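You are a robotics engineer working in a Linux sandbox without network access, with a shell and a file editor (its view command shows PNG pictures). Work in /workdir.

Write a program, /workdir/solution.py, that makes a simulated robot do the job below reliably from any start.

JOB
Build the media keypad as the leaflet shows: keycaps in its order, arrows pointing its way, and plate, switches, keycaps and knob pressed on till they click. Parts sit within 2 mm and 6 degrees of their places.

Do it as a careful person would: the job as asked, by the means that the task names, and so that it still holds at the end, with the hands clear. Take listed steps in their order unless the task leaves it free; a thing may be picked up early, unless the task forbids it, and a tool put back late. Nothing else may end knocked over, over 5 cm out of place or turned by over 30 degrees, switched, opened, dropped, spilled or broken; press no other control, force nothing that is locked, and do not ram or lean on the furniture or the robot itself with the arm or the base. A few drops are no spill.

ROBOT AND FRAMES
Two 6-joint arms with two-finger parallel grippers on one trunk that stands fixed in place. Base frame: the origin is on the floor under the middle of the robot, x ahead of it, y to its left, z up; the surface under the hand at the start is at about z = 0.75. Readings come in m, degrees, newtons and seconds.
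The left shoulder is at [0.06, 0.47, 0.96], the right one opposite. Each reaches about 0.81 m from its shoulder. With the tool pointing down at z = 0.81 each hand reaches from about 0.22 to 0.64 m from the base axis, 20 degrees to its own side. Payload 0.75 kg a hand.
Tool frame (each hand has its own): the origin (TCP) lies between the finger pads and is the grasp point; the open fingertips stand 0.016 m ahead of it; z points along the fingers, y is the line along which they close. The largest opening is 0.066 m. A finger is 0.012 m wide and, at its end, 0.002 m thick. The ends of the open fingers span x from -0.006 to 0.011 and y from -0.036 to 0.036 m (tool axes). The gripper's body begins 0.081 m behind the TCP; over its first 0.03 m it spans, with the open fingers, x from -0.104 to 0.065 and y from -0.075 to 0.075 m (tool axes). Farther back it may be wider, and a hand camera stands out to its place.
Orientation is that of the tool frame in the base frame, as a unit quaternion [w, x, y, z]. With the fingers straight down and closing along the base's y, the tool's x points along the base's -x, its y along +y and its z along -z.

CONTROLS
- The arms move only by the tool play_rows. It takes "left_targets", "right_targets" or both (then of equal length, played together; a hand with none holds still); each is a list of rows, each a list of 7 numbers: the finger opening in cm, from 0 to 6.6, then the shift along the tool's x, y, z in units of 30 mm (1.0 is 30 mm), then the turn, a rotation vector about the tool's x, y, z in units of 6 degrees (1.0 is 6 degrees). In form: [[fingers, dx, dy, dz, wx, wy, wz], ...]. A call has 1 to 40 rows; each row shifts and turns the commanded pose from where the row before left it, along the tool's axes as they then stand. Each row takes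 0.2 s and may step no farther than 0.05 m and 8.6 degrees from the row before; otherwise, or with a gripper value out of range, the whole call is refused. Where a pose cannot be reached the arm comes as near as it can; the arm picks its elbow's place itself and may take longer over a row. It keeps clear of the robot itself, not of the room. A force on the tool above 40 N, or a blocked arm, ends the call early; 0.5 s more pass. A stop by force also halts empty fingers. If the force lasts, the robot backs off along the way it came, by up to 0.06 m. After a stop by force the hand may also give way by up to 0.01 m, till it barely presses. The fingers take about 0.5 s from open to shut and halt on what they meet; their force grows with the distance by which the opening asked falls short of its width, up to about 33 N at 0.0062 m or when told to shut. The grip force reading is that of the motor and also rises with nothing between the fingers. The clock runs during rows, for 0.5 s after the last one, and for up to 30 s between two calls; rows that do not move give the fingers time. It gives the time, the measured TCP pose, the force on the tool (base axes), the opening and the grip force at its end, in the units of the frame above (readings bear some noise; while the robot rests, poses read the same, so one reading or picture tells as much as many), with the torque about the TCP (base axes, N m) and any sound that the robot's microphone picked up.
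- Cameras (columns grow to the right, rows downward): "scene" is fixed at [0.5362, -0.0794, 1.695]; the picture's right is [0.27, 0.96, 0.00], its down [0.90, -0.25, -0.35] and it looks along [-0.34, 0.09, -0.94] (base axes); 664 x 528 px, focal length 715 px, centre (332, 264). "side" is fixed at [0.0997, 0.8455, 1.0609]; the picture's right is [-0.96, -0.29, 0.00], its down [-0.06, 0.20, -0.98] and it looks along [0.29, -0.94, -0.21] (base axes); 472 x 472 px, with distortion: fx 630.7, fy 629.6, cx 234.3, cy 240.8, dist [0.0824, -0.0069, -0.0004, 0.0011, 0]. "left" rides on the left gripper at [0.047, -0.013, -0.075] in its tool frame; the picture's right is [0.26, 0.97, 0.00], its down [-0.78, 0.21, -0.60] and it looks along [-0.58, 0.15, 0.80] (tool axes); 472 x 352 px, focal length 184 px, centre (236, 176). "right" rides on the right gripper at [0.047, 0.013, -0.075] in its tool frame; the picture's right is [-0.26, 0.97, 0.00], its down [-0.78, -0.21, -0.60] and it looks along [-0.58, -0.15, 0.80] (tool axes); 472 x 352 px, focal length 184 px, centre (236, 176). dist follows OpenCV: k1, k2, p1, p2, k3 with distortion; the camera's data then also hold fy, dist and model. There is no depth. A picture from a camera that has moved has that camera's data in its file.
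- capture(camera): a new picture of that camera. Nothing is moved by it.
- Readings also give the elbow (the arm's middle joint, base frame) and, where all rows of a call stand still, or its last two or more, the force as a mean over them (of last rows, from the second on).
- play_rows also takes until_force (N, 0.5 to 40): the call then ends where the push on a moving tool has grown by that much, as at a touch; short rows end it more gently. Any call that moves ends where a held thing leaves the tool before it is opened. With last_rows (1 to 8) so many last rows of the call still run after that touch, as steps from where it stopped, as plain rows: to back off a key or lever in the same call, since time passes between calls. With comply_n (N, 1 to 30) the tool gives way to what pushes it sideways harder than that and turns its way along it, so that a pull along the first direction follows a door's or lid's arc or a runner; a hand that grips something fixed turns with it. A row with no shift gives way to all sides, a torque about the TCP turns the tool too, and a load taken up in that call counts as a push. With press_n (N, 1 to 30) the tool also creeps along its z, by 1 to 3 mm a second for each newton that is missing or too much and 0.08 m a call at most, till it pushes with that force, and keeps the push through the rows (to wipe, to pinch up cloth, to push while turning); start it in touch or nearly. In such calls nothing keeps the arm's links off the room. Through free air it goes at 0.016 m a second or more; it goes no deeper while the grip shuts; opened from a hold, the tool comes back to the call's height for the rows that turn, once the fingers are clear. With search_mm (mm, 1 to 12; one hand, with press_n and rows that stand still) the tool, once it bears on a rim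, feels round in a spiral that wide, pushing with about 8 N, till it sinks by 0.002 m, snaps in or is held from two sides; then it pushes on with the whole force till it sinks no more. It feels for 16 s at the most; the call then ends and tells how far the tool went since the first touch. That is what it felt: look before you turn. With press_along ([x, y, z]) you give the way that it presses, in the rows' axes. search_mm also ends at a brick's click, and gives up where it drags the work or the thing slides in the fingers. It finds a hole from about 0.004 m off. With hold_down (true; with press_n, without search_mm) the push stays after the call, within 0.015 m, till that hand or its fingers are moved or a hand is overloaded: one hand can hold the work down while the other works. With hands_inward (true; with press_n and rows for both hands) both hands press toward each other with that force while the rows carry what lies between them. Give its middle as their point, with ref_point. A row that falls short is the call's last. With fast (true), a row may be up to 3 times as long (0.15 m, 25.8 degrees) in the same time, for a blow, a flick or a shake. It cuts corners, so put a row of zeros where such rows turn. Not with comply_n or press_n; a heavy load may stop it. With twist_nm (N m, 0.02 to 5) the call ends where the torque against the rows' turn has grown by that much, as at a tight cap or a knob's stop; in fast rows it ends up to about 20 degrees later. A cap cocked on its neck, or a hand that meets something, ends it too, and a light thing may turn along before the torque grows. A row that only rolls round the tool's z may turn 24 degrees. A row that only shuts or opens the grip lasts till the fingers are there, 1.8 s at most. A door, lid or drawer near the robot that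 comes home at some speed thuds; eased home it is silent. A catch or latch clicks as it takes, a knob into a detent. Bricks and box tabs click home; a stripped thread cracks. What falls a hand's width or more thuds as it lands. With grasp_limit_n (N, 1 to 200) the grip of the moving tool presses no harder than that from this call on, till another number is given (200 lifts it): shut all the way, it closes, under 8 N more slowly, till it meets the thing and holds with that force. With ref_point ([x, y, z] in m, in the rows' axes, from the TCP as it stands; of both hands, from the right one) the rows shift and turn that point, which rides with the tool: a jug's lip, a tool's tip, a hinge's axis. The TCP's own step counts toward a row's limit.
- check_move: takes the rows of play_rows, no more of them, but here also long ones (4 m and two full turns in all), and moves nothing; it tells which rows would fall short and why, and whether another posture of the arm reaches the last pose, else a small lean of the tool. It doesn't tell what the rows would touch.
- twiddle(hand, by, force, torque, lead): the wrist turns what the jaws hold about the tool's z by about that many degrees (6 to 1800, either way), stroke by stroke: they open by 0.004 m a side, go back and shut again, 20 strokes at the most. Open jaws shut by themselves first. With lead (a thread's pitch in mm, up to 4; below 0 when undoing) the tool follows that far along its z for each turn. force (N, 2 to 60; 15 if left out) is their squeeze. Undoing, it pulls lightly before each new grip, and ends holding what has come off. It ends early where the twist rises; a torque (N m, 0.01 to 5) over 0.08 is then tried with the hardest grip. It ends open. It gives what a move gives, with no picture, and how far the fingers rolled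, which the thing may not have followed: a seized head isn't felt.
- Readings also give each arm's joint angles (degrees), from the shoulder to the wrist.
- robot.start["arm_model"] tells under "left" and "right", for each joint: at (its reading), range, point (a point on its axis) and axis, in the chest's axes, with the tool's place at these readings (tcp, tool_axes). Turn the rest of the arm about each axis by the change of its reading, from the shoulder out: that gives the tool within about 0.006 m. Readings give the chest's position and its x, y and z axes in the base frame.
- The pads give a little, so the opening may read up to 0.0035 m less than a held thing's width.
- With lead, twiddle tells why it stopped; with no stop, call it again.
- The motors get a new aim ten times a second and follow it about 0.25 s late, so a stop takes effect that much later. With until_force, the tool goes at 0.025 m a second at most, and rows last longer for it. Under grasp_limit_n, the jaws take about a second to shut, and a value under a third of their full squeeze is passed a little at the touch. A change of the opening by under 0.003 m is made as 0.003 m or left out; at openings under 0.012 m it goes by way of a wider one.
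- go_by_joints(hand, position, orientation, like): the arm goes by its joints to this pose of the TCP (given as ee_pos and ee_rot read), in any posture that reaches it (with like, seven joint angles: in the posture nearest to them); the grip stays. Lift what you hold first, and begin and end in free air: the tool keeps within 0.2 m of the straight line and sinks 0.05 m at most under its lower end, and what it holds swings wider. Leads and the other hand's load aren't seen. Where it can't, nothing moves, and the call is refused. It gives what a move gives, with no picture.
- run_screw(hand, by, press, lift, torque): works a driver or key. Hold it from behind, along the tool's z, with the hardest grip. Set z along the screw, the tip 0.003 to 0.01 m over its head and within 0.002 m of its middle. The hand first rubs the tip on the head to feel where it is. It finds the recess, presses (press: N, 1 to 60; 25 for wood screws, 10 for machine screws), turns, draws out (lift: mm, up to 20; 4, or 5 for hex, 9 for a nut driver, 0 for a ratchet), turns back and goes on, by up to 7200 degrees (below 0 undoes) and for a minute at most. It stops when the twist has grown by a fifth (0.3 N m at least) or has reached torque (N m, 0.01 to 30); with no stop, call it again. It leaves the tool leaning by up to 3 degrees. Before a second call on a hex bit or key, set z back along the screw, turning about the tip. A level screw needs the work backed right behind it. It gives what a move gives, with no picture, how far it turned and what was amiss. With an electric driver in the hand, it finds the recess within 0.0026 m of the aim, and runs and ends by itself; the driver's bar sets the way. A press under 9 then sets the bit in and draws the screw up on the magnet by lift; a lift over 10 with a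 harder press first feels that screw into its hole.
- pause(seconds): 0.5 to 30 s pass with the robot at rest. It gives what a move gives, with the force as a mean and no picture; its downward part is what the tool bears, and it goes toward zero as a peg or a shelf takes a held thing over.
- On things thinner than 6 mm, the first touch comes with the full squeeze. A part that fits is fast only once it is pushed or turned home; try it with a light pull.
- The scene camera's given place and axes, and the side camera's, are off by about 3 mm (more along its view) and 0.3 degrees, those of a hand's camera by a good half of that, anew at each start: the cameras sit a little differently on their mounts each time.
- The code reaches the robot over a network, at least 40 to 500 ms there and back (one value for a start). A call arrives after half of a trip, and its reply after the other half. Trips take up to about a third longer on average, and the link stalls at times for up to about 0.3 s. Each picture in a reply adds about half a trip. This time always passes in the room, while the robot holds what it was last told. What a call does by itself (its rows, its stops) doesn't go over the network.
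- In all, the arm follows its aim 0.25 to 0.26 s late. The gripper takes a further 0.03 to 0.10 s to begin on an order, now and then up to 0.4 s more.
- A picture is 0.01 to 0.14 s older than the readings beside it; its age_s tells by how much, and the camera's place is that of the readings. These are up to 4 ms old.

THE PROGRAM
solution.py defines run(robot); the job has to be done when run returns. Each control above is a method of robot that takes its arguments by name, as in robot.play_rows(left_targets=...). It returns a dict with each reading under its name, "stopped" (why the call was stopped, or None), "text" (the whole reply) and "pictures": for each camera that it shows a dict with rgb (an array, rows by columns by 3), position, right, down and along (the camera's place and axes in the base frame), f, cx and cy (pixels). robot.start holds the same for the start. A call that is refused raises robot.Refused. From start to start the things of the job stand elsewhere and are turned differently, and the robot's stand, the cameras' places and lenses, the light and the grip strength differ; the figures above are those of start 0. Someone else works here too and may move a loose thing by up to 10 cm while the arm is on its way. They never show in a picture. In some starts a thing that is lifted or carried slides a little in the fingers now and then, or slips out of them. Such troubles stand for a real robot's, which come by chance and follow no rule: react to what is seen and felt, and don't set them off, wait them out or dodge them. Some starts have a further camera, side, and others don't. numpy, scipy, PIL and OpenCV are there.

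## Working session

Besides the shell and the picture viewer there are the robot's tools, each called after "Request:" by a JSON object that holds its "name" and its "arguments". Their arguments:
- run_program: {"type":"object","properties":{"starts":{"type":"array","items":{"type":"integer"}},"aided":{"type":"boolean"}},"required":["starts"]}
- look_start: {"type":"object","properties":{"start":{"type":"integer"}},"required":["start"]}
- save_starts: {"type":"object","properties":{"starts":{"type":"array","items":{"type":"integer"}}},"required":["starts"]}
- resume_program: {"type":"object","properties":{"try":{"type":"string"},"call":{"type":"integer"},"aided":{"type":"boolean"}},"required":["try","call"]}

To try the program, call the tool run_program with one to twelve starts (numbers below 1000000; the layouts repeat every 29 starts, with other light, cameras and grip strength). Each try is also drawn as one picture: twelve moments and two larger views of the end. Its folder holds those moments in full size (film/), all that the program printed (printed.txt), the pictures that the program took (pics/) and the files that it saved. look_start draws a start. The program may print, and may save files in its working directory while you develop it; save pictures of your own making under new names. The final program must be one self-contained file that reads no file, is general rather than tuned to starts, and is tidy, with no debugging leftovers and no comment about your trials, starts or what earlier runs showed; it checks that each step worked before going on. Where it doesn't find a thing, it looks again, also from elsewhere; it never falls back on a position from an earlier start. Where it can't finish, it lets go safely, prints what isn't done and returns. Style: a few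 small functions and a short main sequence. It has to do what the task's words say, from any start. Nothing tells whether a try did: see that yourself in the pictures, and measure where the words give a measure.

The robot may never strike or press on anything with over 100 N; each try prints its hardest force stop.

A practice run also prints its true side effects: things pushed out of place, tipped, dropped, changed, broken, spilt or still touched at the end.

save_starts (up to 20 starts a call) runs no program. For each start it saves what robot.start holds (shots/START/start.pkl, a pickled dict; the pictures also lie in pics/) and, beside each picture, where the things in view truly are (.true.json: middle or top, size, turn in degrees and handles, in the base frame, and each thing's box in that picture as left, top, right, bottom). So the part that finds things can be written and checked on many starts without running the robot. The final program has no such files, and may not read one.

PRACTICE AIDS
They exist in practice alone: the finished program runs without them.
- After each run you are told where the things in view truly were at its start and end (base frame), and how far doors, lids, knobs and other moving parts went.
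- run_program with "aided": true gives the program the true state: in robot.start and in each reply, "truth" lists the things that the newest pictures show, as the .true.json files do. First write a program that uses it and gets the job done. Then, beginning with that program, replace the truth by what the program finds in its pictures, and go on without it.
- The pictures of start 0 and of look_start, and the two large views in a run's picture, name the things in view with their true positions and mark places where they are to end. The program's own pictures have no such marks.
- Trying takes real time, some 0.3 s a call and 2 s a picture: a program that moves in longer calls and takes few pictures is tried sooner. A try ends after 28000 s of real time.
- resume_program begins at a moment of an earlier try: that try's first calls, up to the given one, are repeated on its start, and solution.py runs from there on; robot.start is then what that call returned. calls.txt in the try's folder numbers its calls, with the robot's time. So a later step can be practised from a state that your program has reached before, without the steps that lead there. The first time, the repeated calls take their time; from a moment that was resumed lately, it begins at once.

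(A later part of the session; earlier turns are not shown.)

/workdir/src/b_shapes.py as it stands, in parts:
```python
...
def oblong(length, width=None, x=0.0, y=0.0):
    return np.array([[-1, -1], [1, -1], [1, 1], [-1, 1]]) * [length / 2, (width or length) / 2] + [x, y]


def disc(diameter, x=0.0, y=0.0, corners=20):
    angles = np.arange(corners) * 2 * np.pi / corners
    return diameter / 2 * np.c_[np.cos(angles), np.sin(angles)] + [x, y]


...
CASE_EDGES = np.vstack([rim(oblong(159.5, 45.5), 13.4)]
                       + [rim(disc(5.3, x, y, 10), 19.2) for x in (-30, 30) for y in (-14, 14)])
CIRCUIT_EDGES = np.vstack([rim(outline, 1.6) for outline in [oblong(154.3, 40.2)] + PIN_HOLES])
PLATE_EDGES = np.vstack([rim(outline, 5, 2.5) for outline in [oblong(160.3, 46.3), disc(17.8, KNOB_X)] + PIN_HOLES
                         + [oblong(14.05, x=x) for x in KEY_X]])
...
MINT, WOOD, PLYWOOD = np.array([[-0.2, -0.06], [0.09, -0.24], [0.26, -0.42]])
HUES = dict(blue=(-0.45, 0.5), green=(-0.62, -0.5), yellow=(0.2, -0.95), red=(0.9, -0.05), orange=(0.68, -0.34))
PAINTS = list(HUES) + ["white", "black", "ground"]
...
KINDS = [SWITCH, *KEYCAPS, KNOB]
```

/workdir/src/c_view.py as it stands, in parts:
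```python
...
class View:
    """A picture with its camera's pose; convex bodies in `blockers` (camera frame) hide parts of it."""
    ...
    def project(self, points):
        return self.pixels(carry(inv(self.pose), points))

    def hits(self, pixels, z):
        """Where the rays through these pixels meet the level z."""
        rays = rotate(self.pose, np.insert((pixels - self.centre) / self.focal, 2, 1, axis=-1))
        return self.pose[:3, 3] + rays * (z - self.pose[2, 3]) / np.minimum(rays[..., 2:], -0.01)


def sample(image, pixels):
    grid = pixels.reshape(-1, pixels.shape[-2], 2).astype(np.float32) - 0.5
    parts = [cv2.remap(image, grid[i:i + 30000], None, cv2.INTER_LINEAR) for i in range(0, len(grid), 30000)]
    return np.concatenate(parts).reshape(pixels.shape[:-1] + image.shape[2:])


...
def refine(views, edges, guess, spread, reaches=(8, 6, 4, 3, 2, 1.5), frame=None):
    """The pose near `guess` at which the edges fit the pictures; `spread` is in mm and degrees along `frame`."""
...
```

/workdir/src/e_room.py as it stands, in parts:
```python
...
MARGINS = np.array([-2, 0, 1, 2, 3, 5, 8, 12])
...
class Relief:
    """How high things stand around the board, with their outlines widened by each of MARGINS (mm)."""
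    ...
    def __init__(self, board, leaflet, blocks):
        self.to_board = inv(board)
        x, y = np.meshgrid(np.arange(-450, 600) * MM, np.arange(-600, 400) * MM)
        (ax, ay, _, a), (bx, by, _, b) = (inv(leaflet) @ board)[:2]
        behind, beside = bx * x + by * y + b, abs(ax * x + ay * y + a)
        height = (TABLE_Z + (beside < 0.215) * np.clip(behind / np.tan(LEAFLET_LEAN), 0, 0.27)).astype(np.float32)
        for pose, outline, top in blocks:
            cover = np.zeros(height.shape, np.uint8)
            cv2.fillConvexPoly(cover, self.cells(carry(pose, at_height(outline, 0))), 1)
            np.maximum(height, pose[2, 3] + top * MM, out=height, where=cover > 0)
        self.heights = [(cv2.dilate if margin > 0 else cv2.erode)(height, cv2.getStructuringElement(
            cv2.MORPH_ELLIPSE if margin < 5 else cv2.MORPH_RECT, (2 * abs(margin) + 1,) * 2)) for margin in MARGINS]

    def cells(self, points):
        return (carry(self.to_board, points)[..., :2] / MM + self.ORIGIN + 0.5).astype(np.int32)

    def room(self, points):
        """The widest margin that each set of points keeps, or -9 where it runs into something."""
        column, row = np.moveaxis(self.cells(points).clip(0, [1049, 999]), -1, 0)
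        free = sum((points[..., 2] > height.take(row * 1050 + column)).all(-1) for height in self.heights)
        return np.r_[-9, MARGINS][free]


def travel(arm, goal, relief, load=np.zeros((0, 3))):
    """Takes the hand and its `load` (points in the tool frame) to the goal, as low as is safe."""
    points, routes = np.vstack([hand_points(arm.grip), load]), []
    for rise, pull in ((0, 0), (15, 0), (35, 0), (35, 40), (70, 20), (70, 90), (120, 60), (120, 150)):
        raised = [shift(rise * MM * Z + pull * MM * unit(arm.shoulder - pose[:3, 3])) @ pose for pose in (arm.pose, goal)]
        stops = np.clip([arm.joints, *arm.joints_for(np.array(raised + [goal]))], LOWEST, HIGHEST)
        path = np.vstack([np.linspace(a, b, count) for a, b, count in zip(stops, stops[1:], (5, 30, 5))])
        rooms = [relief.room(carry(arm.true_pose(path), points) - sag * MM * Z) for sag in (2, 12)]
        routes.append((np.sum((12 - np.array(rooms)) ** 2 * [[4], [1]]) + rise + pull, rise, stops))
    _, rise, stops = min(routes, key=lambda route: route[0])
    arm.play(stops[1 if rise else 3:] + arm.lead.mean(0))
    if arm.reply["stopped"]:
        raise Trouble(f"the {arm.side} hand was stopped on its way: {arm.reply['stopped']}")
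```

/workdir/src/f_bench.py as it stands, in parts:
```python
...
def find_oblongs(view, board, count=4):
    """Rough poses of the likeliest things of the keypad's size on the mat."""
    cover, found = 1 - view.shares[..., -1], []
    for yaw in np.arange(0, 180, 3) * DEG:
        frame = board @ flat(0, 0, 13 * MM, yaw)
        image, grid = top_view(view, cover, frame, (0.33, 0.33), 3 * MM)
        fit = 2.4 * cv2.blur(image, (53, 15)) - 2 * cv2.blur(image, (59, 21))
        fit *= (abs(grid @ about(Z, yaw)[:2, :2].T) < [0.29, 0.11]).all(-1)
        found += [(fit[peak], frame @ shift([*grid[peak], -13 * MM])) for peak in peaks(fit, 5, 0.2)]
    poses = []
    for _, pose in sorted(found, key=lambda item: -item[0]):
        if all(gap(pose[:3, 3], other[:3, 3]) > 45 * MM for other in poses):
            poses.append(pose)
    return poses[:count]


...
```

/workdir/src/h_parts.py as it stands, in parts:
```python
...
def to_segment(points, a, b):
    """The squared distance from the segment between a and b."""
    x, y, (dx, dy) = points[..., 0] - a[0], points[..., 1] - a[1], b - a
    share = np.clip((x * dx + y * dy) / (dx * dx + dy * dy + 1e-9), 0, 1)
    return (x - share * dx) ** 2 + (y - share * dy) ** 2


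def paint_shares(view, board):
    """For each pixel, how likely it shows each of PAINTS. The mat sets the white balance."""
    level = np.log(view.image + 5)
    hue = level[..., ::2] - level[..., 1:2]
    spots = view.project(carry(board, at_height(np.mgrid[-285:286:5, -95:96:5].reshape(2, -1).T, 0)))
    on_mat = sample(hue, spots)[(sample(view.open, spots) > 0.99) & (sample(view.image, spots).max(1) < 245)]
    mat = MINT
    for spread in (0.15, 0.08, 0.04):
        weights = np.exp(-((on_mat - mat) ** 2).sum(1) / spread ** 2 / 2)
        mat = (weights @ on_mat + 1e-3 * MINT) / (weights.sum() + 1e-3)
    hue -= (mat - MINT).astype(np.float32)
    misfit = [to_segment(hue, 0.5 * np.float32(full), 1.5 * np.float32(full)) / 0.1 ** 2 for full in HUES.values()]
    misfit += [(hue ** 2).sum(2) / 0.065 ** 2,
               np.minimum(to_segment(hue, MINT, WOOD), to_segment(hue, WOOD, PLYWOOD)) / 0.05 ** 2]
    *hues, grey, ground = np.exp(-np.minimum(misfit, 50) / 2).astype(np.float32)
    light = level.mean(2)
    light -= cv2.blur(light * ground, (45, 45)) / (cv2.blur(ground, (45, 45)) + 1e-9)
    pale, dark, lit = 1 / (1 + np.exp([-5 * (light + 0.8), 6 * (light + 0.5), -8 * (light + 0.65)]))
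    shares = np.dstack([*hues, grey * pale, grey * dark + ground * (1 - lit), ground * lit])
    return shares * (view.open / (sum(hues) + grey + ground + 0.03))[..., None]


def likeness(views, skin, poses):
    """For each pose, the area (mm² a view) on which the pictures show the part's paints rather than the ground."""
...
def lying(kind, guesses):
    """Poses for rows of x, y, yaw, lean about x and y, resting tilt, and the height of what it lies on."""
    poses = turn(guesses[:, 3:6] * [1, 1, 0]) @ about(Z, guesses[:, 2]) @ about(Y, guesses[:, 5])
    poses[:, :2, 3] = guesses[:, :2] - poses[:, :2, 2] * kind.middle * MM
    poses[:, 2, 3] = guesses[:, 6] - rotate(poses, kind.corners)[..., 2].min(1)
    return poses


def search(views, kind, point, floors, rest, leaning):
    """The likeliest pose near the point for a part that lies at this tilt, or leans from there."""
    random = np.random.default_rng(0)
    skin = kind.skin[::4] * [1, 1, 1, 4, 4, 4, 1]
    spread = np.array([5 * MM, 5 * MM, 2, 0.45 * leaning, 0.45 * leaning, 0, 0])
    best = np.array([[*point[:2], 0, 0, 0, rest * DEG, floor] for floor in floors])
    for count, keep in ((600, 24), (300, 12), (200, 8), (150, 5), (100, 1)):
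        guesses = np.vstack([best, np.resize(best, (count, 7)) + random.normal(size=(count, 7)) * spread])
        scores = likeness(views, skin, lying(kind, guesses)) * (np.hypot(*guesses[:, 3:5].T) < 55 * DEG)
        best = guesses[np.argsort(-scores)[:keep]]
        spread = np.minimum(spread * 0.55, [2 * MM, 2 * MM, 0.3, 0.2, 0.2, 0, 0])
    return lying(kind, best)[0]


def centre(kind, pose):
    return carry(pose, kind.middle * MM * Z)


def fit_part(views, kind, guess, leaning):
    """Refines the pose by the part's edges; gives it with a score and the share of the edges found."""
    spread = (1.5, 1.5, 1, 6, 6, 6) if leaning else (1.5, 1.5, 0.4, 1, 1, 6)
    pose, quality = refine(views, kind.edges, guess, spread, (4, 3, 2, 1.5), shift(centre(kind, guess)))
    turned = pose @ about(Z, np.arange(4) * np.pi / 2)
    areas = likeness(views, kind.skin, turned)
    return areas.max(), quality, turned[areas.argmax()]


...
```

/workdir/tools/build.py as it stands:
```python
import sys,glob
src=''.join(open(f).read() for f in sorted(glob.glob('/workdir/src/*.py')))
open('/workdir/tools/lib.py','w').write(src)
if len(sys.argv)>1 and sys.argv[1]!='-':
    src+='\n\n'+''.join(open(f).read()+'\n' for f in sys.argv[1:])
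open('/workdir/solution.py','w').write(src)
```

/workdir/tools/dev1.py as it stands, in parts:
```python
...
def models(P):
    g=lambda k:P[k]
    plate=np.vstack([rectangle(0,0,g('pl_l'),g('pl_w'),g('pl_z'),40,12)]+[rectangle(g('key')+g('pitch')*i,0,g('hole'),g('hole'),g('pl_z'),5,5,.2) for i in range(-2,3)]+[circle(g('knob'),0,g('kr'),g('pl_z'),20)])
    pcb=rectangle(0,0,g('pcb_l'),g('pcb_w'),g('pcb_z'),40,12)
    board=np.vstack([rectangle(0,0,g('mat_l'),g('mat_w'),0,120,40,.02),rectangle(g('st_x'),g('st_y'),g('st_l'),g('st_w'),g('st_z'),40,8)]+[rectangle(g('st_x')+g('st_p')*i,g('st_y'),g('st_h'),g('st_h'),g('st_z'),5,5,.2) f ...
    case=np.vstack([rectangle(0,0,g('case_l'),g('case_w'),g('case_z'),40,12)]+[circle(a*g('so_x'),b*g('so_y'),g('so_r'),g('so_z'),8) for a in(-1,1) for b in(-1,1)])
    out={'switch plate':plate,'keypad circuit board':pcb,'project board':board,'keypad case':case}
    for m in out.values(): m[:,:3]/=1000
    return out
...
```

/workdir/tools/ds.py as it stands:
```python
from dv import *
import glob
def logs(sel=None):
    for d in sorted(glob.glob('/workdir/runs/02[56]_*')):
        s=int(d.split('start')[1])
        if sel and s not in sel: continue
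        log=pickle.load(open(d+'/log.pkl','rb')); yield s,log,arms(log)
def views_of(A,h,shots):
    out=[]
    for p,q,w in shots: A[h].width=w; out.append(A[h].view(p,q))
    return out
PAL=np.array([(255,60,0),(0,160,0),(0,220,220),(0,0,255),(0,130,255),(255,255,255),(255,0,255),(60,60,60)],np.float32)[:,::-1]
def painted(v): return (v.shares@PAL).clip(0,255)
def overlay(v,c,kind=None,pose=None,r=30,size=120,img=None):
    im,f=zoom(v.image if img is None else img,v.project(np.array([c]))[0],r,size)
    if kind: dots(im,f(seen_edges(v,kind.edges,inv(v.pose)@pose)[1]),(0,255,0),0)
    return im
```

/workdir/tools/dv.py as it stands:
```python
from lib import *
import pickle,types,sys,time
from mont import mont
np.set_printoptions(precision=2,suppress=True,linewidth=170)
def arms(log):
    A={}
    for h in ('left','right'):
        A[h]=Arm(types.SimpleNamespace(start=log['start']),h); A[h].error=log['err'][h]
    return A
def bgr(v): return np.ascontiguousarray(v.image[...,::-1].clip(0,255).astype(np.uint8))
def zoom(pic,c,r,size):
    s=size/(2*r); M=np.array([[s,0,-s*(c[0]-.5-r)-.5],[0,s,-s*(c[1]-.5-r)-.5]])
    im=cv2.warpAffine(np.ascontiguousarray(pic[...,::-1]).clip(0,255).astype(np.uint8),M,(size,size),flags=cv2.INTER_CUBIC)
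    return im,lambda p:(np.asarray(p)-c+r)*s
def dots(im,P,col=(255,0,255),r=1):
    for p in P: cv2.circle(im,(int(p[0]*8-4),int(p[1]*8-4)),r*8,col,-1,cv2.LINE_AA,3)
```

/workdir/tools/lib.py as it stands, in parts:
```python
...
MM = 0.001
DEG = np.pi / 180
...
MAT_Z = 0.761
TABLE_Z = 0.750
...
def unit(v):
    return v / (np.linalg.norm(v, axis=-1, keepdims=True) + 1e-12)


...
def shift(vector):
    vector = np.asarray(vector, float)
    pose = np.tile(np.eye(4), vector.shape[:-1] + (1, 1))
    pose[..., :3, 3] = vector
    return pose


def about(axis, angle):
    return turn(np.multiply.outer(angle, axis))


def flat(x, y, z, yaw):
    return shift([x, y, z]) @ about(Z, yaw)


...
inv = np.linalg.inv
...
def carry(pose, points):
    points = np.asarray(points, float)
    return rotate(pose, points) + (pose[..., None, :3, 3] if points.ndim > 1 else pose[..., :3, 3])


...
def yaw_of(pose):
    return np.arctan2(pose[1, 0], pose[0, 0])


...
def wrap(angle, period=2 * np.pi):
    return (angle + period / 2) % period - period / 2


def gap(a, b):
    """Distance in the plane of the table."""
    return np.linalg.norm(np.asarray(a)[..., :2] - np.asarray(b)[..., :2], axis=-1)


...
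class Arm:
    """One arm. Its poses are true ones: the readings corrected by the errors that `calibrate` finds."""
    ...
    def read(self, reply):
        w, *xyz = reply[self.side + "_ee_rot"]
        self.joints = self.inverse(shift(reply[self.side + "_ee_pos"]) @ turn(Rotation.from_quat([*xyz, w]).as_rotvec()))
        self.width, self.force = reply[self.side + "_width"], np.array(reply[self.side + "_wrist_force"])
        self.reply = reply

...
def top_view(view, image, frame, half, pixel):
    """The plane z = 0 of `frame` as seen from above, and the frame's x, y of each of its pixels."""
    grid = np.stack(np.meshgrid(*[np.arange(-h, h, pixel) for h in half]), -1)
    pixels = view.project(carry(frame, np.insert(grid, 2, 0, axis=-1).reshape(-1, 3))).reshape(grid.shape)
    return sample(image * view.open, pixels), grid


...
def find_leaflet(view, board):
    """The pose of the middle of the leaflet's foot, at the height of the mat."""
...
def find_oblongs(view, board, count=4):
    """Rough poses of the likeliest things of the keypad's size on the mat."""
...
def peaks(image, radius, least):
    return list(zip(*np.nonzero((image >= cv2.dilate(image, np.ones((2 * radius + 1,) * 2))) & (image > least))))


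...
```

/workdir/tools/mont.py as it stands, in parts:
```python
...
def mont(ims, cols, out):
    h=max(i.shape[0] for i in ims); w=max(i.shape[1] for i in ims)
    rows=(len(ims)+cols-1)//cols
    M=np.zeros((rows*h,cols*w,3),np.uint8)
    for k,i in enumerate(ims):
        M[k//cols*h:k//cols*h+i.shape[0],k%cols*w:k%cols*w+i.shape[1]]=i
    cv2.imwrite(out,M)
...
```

View /workdir/tmp/a.png

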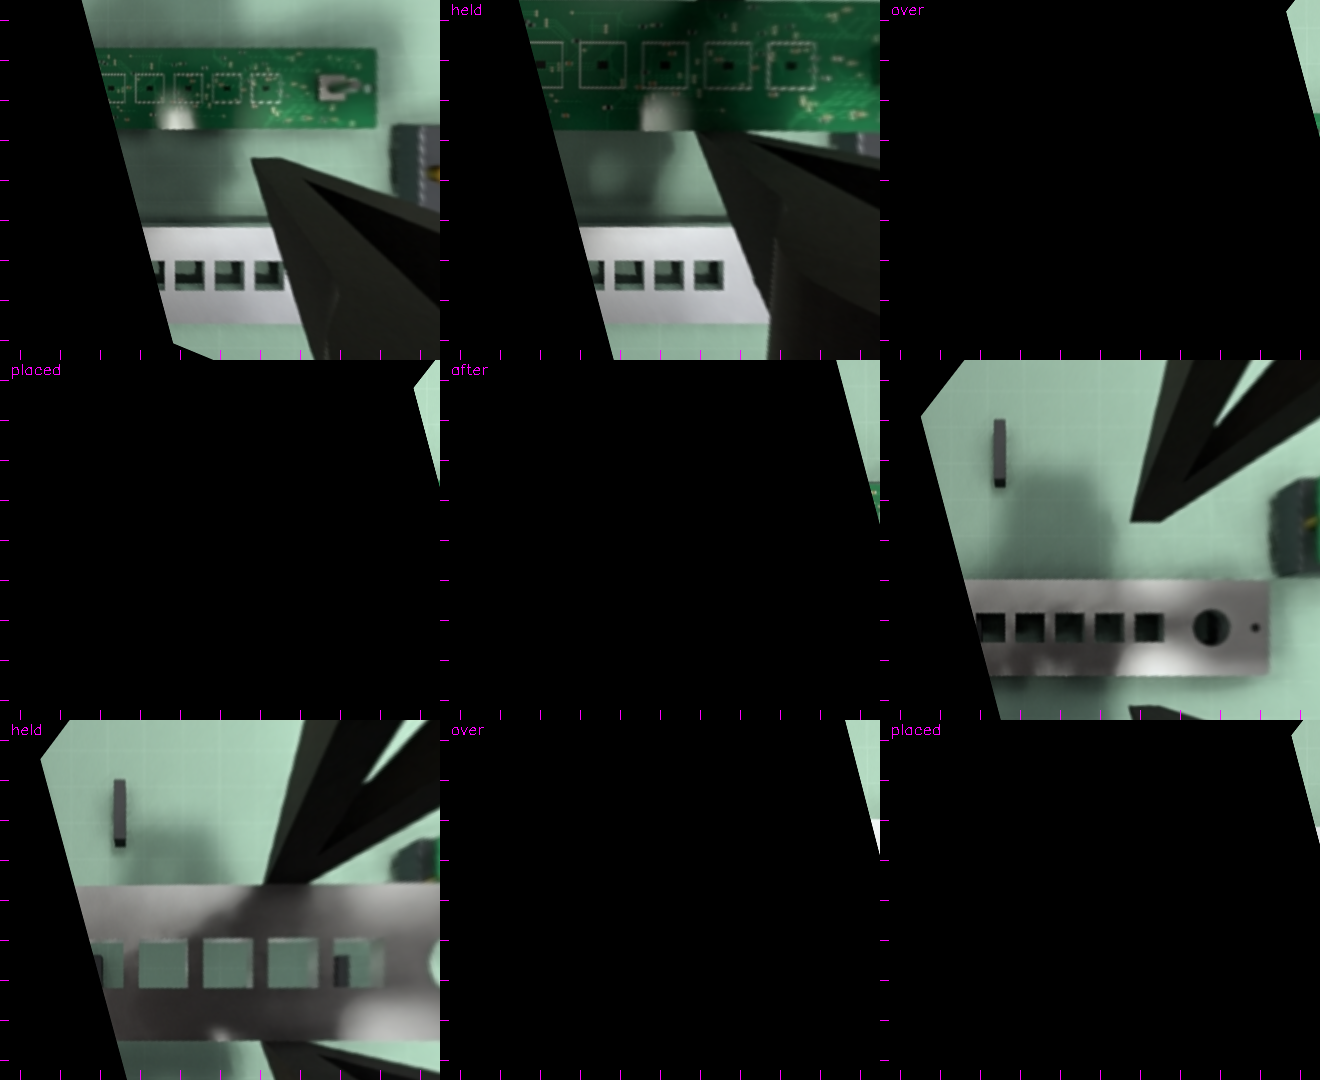

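```bash
cd /workdir; python3 - <<'E'
p='src/h_parts.py'; s=open(p).read()
s=s[:s.index("def fit_part(")]+'''def mark_contrast(views, kind, poses):
    """For each pose, how clearly (-1 to 1) the pictures show the mark on the part's top."""
    top = kind.skin[(kind.skin[:, 5] > 0) & (kind.skin[:, 3] == 0) & (kind.skin[:, 4] == 0)]
    mark = top[:, 6] != top[0, 6]
    total, weight = np.zeros(len(poses)), 0.5
    for view in views if mark.any() else ():
        pixels = view.project(carry(poses, top[:, :3]))
        light = np.log(sample(view.image, pixels) + 5).mean(2)
        step = (light[:, mark].mean(1) - light[:, ~mark].mean(1)) * (1 if PAINTS[int(top[mark][0, 6])] == "white" else -1)
        facing = np.clip(unit(view.pose[:3, 3] - poses[0, :3, 3]) @ poses[0, :3, 2] - 0.3, 0, 1) * sample(view.open, pixels).mean() ** 4
        total, weight = total + facing * np.tanh(2.5 * (step - 0.22)), weight + facing
    return total / weight


def fit_part(views, kind, guess, leaning):
    """Refines the pose by the part's edges; gives how well it fits, and the pose."""
    spread = (1.5, 1.5, 1, 6, 6, 6) if leaning else (1.5, 1.5, 0.4, 1, 1, 6)
    pose, quality = refine(views, kind.edges, guess, spread, (4, 3, 2), shift(centre(kind, guess)))
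    if kind.turns == 1:
        turned = pose @ about(Z, np.arange(4) * np.pi / 2)
        pose = turned[np.argmax(mark_contrast(views, kind, turned))]
    pose, quality = refine(views, kind.edges, pose, spread, (2, 1.5), shift(centre(kind, pose)))
    return quality, likeness(views, kind.skin, pose[None])[0], mark_contrast(views, kind, pose[None])[0], pose


def candidates(views, point, floors):
    near = point + np.mgrid[-8:9:2, -8:9:2, 0:1].reshape(3, -1).T * MM
    paints = np.mean([paints_at(view, near) for view in views], 0)
    out = []
    for kind in KINDS:
        if resemblance(kind, paints) < 0.3: continue
        for rest, leaning in itertools.product(kind.rests, (False, True)):
            if leaning and rest not in (0, 180): continue
            out.append((kind, rest, leaning, *fit_part(views, kind, search(views, kind, point, floors, rest, leaning), leaning)))
    return out


def paints_at(view, points):
    column, row = view.project(points).astype(int).clip(0, np.array(view.open.shape[::-1]) - 1).T
    return view.shares[row, column].mean(0)


def resemblance(kind, paints):
    """How well (0 to 1) a mix of paints suits this kind of part."""
    own = np.bincount(kind.skin[:, 6].astype(int), minlength=len(PAINTS)) / len(kind.skin)
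    return np.sqrt(own * paints / (paints[:-1].sum() + 1e-3)).sum()


'''
s=s.replace('''        scores = likeness(views, skin, lying(kind, guesses)) * (np.hypot(*guesses[:, 3:5].T) < 55 * DEG)
''','''        scores = likeness(views, skin, lying(kind, guesses)) - 0.5 * (gap(guesses, point) / MM) ** 2
        scores -= 999 * (np.hypot(*guesses[:, 3:5].T) > 55 * DEG)
''')
open(p,'w').write(s)
p='src/e_room.py'; s=open(p).read()
old=s[s.index("    def cells("):s.index("def travel(")]
s=s.replace(old,'''    def cells(self, points):
        return (carry(self.to_board, points)[..., :2] / MM + self.ORIGIN + 0.5).astype(np.int32)

    def tops(self, points, margins):
        column, row = np.moveaxis(self.cells(points).clip(0, [1049, 999]), -1, 0)
        return [self.heights[margin].take(row * 1050 + column) for margin in margins]

    def room(self, points):
        """The widest margin that each set of points keeps, or -9 where it runs into something."""
        return np.r_[-9, MARGINS][sum((points[..., 2] > top).all(-1) for top in self.tops(points, MARGINS))]


''')
old=s[s.index("        self.heights = ["):s.index("    def cells(")]
s=s.replace(old,'''        self.heights = {margin: (cv2.dilate if margin > 0 else cv2.erode)(height, cv2.getStructuringElement(
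            cv2.MORPH_ELLIPSE if margin < 5 else cv2.MORPH_RECT, (2 * abs(margin) + 1,) * 2)) for margin in MARGINS}

''')
open(p,'w').write(s)
E
cat > src/i_bench.py <<'E'
# ---------------------------------------------------------------- what lies where

@dataclass(eq=False)
class Thing:
    """A loose small part; its kind and pose are known once it has been looked at closely."""
    point: np.ndarray
    paints: np.ndarray
    kind: Kind = None
    pose: np.ndarray = None
    failures: int = 0

    def block(self):
        if self.pose is None:
            return shift(self.point), disc(21), 9
        corners = carry(self.pose, self.kind.corners) / MM
        return np.eye(4), cv2.convexHull(corners[:, :2].astype(np.float32))[:, 0], corners[:, 2].max()


class Bench:
    """The robot's two arms, and what it knows of the things before it."""

    def __init__(self, robot):
        self.robot = robot
        self.arms = self.left, self.right = Arm(robot, "left"), Arm(robot, "right")
        self.big, self.loose = {}, []

    def relief(self, things=()):
        blocks = [(self.board, oblong(590, 210), 0), (self.board, oblong(190, 28, 165, -55), 6.2),
                  (np.eye(4), oblong(346, 2000), 838),                          # the robot's stand
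                  (self.leaflet, oblong(1200, 300, 0, 178), 25),                # tools beside the leaflet
                  (self.leaflet, oblong(300, 300, -470, -60), 40)]              # the dish
        blocks += [(self.board, oblong(7, 32, x, y), 8) for x in (-245, -145) for y in (-45, 45)]
        blocks += [(pose, oblong(160, 46), 22) for pose in self.big.values()]
        return Relief(self.board, self.leaflet, blocks + [thing.block() for thing in things])

    def around(self, target=None):
        return self.relief([thing for thing in self.loose if thing is not target])

    def sort_out(self, view):
        """Keeps only those paints of the view that lie over the bare mat or table."""
        pixels = np.stack(np.meshgrid(*[np.arange(size) + 0.5 for size in view.open.shape[::-1]]), -1)
        x, y, _ = np.moveaxis(carry(inv(self.leaflet), view.hits(pixels, TABLE_Z)) / MM, -1, 0)
        bare = (abs(x - 20) < 338) & (y > -265) & (y < np.where(abs(x) < 216, -1, 25))
        fixed = self.relief()
        for level in (MAT_Z + 2 * MM, MAT_Z + 12 * MM, MAT_Z + 24 * MM, MAT_Z + 40 * MM):
            points = view.hits(pixels, level)
            bare &= (fixed.tops(points, [2])[0] < level) | (points[..., 0] < 0.18)
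        view.shares = paint_shares(view, self.board)
        view.shares[..., :-1] *= bare[..., None]
        return view

    def note_loose(self, view, steepest=50 * DEG):
        """Brings the list of loose parts up to date with what this view shows."""
        steep = lambda point: unit(view.pose[:3, 3] - point)[2] > np.cos(steepest)
        patch = np.mgrid[-4:5:2, -4:5:2, 0:1].reshape(3, -1).T * MM
        self.loose = [thing for thing in self.loose if not (steep(thing.point) and paints_at(view, thing.point + patch)[-1] > 0.9)]
        frame = self.board @ shift([20 * MM, 0, 5 * MM])
        cover, grid = top_view(view, view.shares[..., :-1].sum(2), frame, (0.36, 0.17), 1.5 * MM)
        cover = cv2.GaussianBlur(cover, (0, 0), 3)
        for peak in sorted(peaks(cover, 4, 0.33), key=lambda peak: -cover[peak]):
            point = carry(frame, [*grid[peak], 0])
            paints = paints_at(view, point + patch)
            point = view.hits(view.project(point), self.floors(point)[0] + 6 * MM)
            if steep(point) and all(gap(point, thing.point) > 13 * MM for thing in self.loose):
                self.loose.append(Thing(point, paints))

    def floors(self, point):
        """The heights on which a part near this point may stand, the likeliest first."""
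        outside = (abs(carry(inv(self.board), point)[:2]) / MM - [295, 105]).max()
        return [MAT_Z] if outside < -6 else [MAT_Z, TABLE_Z] if outside < 3 else [TABLE_Z, MAT_Z] if outside < 12 else [TABLE_Z]


def find_big_parts(view, board):
    """The poses of those of the circuit board, the plate and the case that the view shows lying apart."""
    view.shares, found = paint_shares(view, board), {}
    rough = [pose for pose in find_oblongs(view, board) if gap(pose[:3, 3], carry(board, [0.165, -0.055, 0])) > 30 * MM]
    green = lambda pose, x, y: paints_at(view, carry(pose, np.mgrid[x, y, 10:11].reshape(3, -1).T * MM))[PAINTS.index("green")]
    for name, edges, height in (("circuit board", CIRCUIT_EDGES, 8), ("plate", PLATE_EDGES, 8), ("case", CASE_EDGES, 0)):
        fits = [refine([view], edges, pose @ flat(0, 0, height * MM, yaw), (3, 3, 0.1, 0.1, 0.1, 2), (4, 3, 2, 1.5))
                for pose in rough for yaw in (0, np.pi)
                if (green(pose, slice(-70, 70), slice(-15, 15)) > 0.3) == (name == "circuit board")]
        if fits:
            pose, _ = max(fits, key=lambda fit: fit[1] - green(fit[0] @ shift(-8 * MM * Z), slice(46, 58), slice(-6, 6)))
            found[name], rough = pose, [other for other in rough if gap(other[:3, 3], pose[:3, 3]) > 30 * MM]
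    return found


E
python3 tools/build.py; cd tools; cat >> ds.py <<'E'
def bench_of(log,A):
    b=Bench.__new__(Bench); b.arms=b.left,b.right=A['left'],A['right']; b.loose=[]; v=View(log['scene']); b.board=log['board']; b.leaflet=find_leaflet(v,b.board); b.big=find_big_parts(v,b.board); b.note_loose(b.sort_out(v),70*DEG); return b
SMALL=('keycap','key switch','knurled knob')
E
cat > t_sur.py <<'E'
from ds import *
for s,log,A in logs():
    t0=time.time(); b=bench_of(log,A); T=[t for t in log['things'] if t['name'] in SMALL]; C=carry(log['fix'],[t['centre'] for t in T])
    big=[]
    for k,n in (('case','case'),('circuit board','circuit'),('plate','plate')):
        t=[t for t in log['things'] if n in t['name']][0]; d=inv(log['fix']@flat(*t['centre'][:2],0,t['yaw']*DEG))@b.big[k]; big+=['%.1f/%d'%(np.hypot(*d[:2,3])/MM,wrap(yaw_of(d),np.pi*(1+(k!='case')))/DEG)]
    D=gap(C[:,None],np.array([o.point for o in b.loose]))/MM
    print(s,'%.1f'%(time.time()-t0),*big,len(b.loose),D.min(1).round(0),[(carry(inv(b.board),o.point)/MM).round() for o,d in zip(b.loose,D.min(0)) if d>8])
    for h,t,shots,n in log['close']:
        if s==34 and h=='right': continue
        for v in views_of(A,h,shots)[:1]:
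            old=list(b.loose); b.note_loose(b.sort_out(v))
            for o in b.loose:
                if o not in old: print('    +',(carry(inv(b.board),o.point)/MM).round(),'%d'%(gap(C,o.point).min()/MM),PAINTS[np.argmax(o.paints)],end='')
            for o in old:
                if o not in b.loose: print('    -',(carry(inv(b.board),o.point)/MM).round(),'%d'%(gap(C,o.point).min()/MM),end='')
    print()
E
python3 t_sur.py
```

```text
31 0.7 1.0/0 0.0/0 0.2/0 11 [1. 1. 0. 1. 1. 4. 3. 1. 1. 1. 1.] []
    + [298. -21.  -5.] 36 ground
49 0.6 0.6/1 0.2/0 0.3/0 12 [1. 2. 3. 1. 1. 1. 3. 0. 2. 1. 1.] [array([-309., -123.,   -5.])]
    + [ -76. -106.   -5.] 49 ground    + [-107.   71.    6.] 149 black    + [152.  27.   6.] 84 black    + [228. -33.   6.] 63 blackTraceback (most recent call last):
  File "/workdir/tools/t_sur.py", line 6, in <module>
    t=[t for t in log['things'] if n in t['name']][0]; d=inv(log['fix']@flat(*t['centre'][:2],0,t['yaw']*DEG))@b.big[k]; big+=['%.1f/%d'%(np.hypot(*d[:2,3])/MM,wrap(yaw_of(d),np.pi*(1+(k!='case')))/DEG)]
                                                                                                               ~~~~~^^^
KeyError: 'circuit board'
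```

```bash
cd /workdir/tools; cat > t_pcb.py <<'E'
from ds import *
ims=[]
for s,log,A in logs():
    v=View(log['scene']); B=log['board']; v.shares=paint_shares(v,B)
    g=lambda P:(lambda l:np.median(l[:,::2]-l[:,1:2],0))(np.log(sample(v.image,v.project(carry(B,P*MM)))+5))
    m=g(np.mgrid[-280:280:5,-95:95:5,0:1].reshape(3,-1).T); P=np.mgrid[-260:-130,30:60,9:10].reshape(3,-1).T
    print(s,m,g(P)-m+MINT,paints_at(v,carry(B,P*MM)), g(np.mgrid[310:350,-100:100:4,-11:-10].reshape(3,-1).T)-m+MINT)
    im=np.dstack([top_view(v,painted(v)[...,i],B@shift([.02,0,0]),(.36,.16),1.5*MM)[0] for i in(2,1,0)])[::-1].astype(np.uint8).copy(); ims.append(im)
mont(ims,3,'/workdir/tmp/a.png')
E
python3 t_pcb.py
```

```text
31 [-0.22 -0.06] [-0.92 -0.38] [0.   0.4  0.   0.   0.   0.02 0.   0.02] [ 0.1  -0.21]
49 [-0.15 -0.14] [-0.61 -0.3 ] [0.   0.81 0.   0.   0.   0.03 0.   0.01] [ 0.1  -0.24]
29 [-0.26 -0.03] [-1.13 -0.42] [0.   0.21 0.   0.   0.   0.01 0.   0.01] [ 0.08 -0.18]
33 [-0.16 -0.12] [-0.8  -0.35] [0.   0.57 0.   0.   0.   0.02 0.   0.02] [ 0.1  -0.24]
34 [-0.21 -0.12] [-0.76 -0.34] [0.   0.63 0.   0.   0.   0.02 0.   0.02] [ 0.11 -0.24]
36 [-0.2 -0.1] [-0.68 -0.32] [0.   0.71 0.   0.   0.   0.03 0.   0.01] [ 0.08 -0.22]
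39 [-0.18 -0.13] [-0.75 -0.36] [0.   0.66 0.   0.   0.   0.03 0.   0.02] [ 0.09 -0.23]
41 [-0.19 -0.14] [-0.77 -0.37] [0.   0.66 0.   0.   0.   0.02 0.   0.01] [ 0.11 -0.24]
42 [-0.19 -0.14] [-0.7  -0.32] [0.   0.68 0.   0.   0.   0.02 0.   0.02] [ 0.1  -0.24]
51 [-0.2  -0.11] [-0.82 -0.37] [0.   0.57 0.   0.   0.   0.03 0.   0.02] [ 0.1  -0.22]
53 [-0.18 -0.09] [-0.94 -0.41] [0.   0.41 0.   0.   0.   0.01 0.   0.02] [ 0.1  -0.22]
55 [-0.21 -0.11] [-0.91 -0.38] [0.   0.41 0.   0.   0.   0.02 0.   0.02] [ 0.11 -0.24]
```

View /workdir/tmp/a.png

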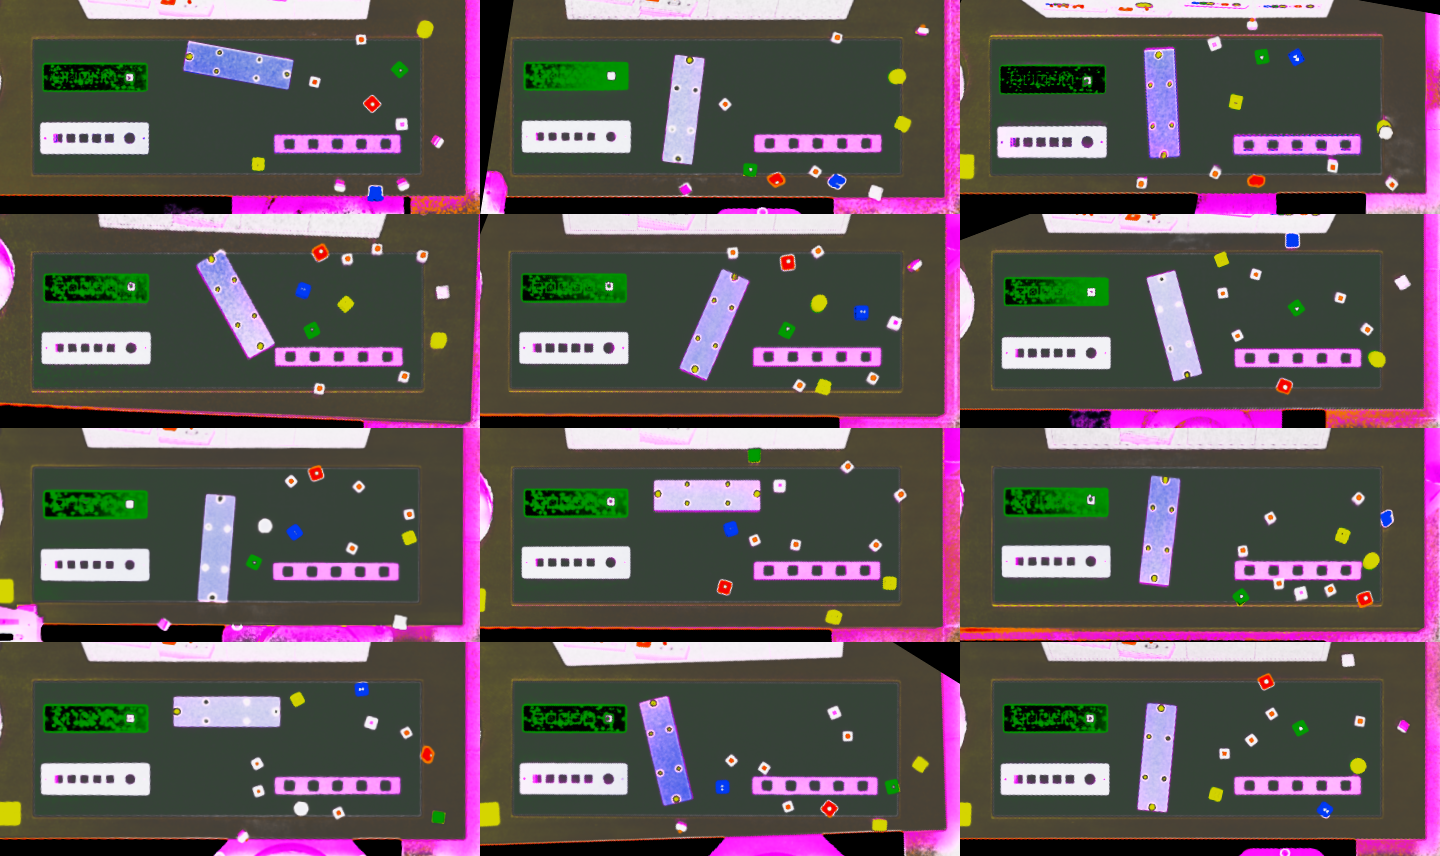

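```bash
cd /workdir; python3 - <<'E'
p='src/h_parts.py'; s=open(p).read()
s=s.replace('''    misfit = [to_segment(hue, 0.5 * np.float32(full), 1.5 * np.float32(full)) / 0.1 ** 2 for full in HUES.values()]
    misfit += [(hue ** 2).sum(2) / 0.065 ** 2,
               np.minimum(to_segment(hue, MINT, WOOD), to_segment(hue, WOOD, PLYWOOD)) / 0.05 ** 2]
''','''    depth = np.linalg.norm(hue, axis=2)
    misfit = [to_segment(hue, 0.55 * np.float32(full), 4 * np.float32(full)) / (0.04 + 0.14 * depth) ** 2 for full in HUES.values()]
    misfit += [(depth / 0.065) ** 2, np.minimum(to_segment(hue, MINT, WOOD), to_segment(hue, WOOD, PLYWOOD)) / 0.05 ** 2]
''')
s=s.replace('''    shares = np.dstack([*hues, grey * pale, grey * dark + ground * (1 - lit), ground * lit])
    return shares * (view.open / (sum(hues) + grey + ground + 0.03))[..., None]
''','''    scale = view.open / (sum(hues) + grey + ground + 0.03)
    view.shares = np.dstack([*hues, grey * pale, grey * dark + ground * (1 - lit), ground * lit]) * scale[..., None]
    view.cover = (sum(hues) + grey) * scale
''')
s=s.replace('''def paint_shares(view, board):
    """For each pixel, how likely it shows each of PAINTS. The mat sets the white balance."""''','''def find_paints(view, board):
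    """Notes for each pixel how likely it shows each of PAINTS, and any thing at all. The mat sets the white balance."""''')
open(p,'w').write(s)
p='src/i_bench.py'; s=open(p).read()
s=s.replace('''        view.shares = paint_shares(view, self.board)
        view.shares[..., :-1] *= bare[..., None]
''','''        find_paints(view, self.board)
        view.shares[..., :-1] *= bare[..., None]
        view.cover *= bare
''').replace("view.shares[..., :-1].sum(2), frame","view.cover, frame").replace("    view.shares, found = paint_shares(view, board), {}\n","    find_paints(view, board)\n    found = {}\n")
s=s.replace("peaks(cover, 4, 0.33)","peaks(cover, 4, 0.36)")
open(p,'w').write(s)
p='src/f_bench.py'; s=open(p).read()
s=s.replace("    cover, found = 1 - view.shares[..., -1], []\n","    found = []\n").replace("top_view(view, cover, frame","top_view(view, view.cover, frame"); open(p,'w').write(s)
E
python3 tools/build.py; cd tools; python3 t_sur.py
```

```text
31 0.6 1.0/0 0.0/0 0.2/0 11 [1. 3. 1. 2. 1. 4. 3. 1. 1. 1. 1.] []
    + [254. -39.   6.] 15 black
49 0.5 0.6/1 0.2/0 0.3/0 12 [1. 0. 3. 1. 1. 1. 2. 0. 2. 1. 3.] [array([-310., -123.,   -5.])]
    + [-108.   71.    6.] 150 black    + [151.  29.   6.] 84 black    + [226. -33.   6.] 65 black    - [226. -33.   6.] 65
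29 0.5 2.2/0 3.5/0 3.0/0 11 [2. 3. 4. 1. 2. 1. 3. 1. 1. 3. 6.] []
    + [192.  20.   6.] 61 black    - [192.  20.   6.] 61    + [221. 107.   6.] 65 black
33 0.6 1.4/0 0.7/0 0.5/0 11 [2. 3. 4. 3. 3. 3. 3. 2. 5. 2. 5.] []
    + [264. -15.   6.] 52 black    + [351. -47.  -5.] 41 black    + [315.  -6.  -5.] 21 black    - [264. -15.   6.] 52    - [351. -47.  -5.] 41    + [246.  22.   6.] 70 black    - [315.  -6.  -5.] 21
34 0.5 3.1/0 3.5/0 3.6/0 11 [0. 5. 1. 3. 4. 2. 4. 3. 1. 2. 3.] []

36 0.5 1.0/0 0.6/0 0.6/0 11 [1. 0. 1. 2. 2. 1. 2. 1. 0. 1. 1.] []
    + [333.  -0.  -5.] 57 white    + [ 255. -121.   -5.] 70 ground
39 0.6 1.9/1 0.4/0 1.0/0 11 [162.   2.   1.   2.   1.   4.   4.   3.   4.   4.   2.] [array([-303., -120.,   -5.])]
    + [227.  62.   6.] 30 white    - [197.  71.   6.] 1
41 0.5 1.3/0 0.7/0 0.4/0 11 [1. 2. 2. 2. 1. 2. 2. 2. 2. 3. 2.] []
    + [ 71. 105.   6.] 16 green    + [307. -26.  -5.] 56 ground    + [235. -87.   6.] 41 black    - [307. -26.  -5.] 56    - [235. -87.   6.] 41    + [241.  98.   6.] 32 black
42 0.6 0.5/0 0.4/0 0.4/0 11 [2. 2. 2. 1. 2. 4. 2. 1. 1. 2. 2.] []

51 0.5 1.4/0 0.9/0 0.6/0 11 [3. 1. 1. 0. 2. 1. 0. 1. 1. 1. 2.] []
    + [ 170. -125.   -5.] 29 black    + [ 180. -102.    6.] 15 black    - [ 170. -125.   -5.] 29    - [ 180. -102.    6.] 15
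53 0.5 1.6/0 0.2/0 0.6/0 11 [3. 3. 3. 2. 2. 1. 6. 5. 3. 4. 4.] []
    + [ 335. -106.   -5.] 71 ground
55 0.6 0.7/0 0.0/0 0.1/0 11 [1. 0. 0. 0. 1. 1. 1. 0. 0. 1. 2.] []
```

```bash
cd /workdir; python3 - <<'E'
p='src/i_bench.py'; s=open(p).read()
s=s.replace('''        cover = cv2.GaussianBlur(cover, (0, 0), 3)
        for peak in sorted(peaks(cover, 4, 0.36)''','''        cover = cv2.GaussianBlur(cover, (0, 0), 3)
        cover -= np.maximum(*[cv2.morphologyEx(cover, cv2.MORPH_OPEN, np.ones(line)) for line in ((1, 41), (41, 1))])
        for peak in sorted(peaks(cover, 4, 0.25)''')
open(p,'w').write(s)
E
python3 tools/build.py; cd tools; cat > t_sur2.py <<'E'
from ds import *
ims=[]
for s,log,A in logs():
    b=bench_of(log,A); T=[t for t in log['things'] if t['name'] in SMALL]; C=carry(log['fix'],[t['centre'] for t in T])
    D=gap(C[:,None],np.array([o.point for o in b.loose]))/MM; print(s,len(b.loose),D.min(1).max().round(0),[(carry(inv(b.board),o.point)/MM).round() for o,d in zip(b.loose,D.min(0)) if d>8])
    for h,t,shots,n in log['close']:
        if s==34 and h=='right': continue
        for v in views_of(A,h,shots)[:1]:
            old=list(b.loose); b.note_loose(b.sort_out(v))
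            for o in b.loose:
                if o not in old and gap(C,o.point).min()>.008:
                    c=v.project(o.point); im,_=zoom(v.image*(.6+.4*v.open[...,None])+60*v.cover[...,None]*[1,0,1],c,50,140); cv2.putText(im,f'{s}{h[0]} {c.astype(int)}',(2,12),0,.4,(0,255,255),1); ims.append(im)
print(len(ims)); mont(ims[:50],10,'/workdir/tmp/a.png')
E
python3 t_sur2.py
```

```text
31 11 4.0 []
49 12 3.0 [array([-310., -123.,   -5.])]
29 11 6.0 []
33 11 5.0 []
34 11 5.0 []
36 11 2.0 []
39 12 6.0 [array([-303., -120.,   -5.])]
41 11 3.0 []
42 11 4.0 []
51 12 3.0 [array([-314.,  -93.,   -5.])]
53 11 6.0 []
55 11 2.0 []
30
```

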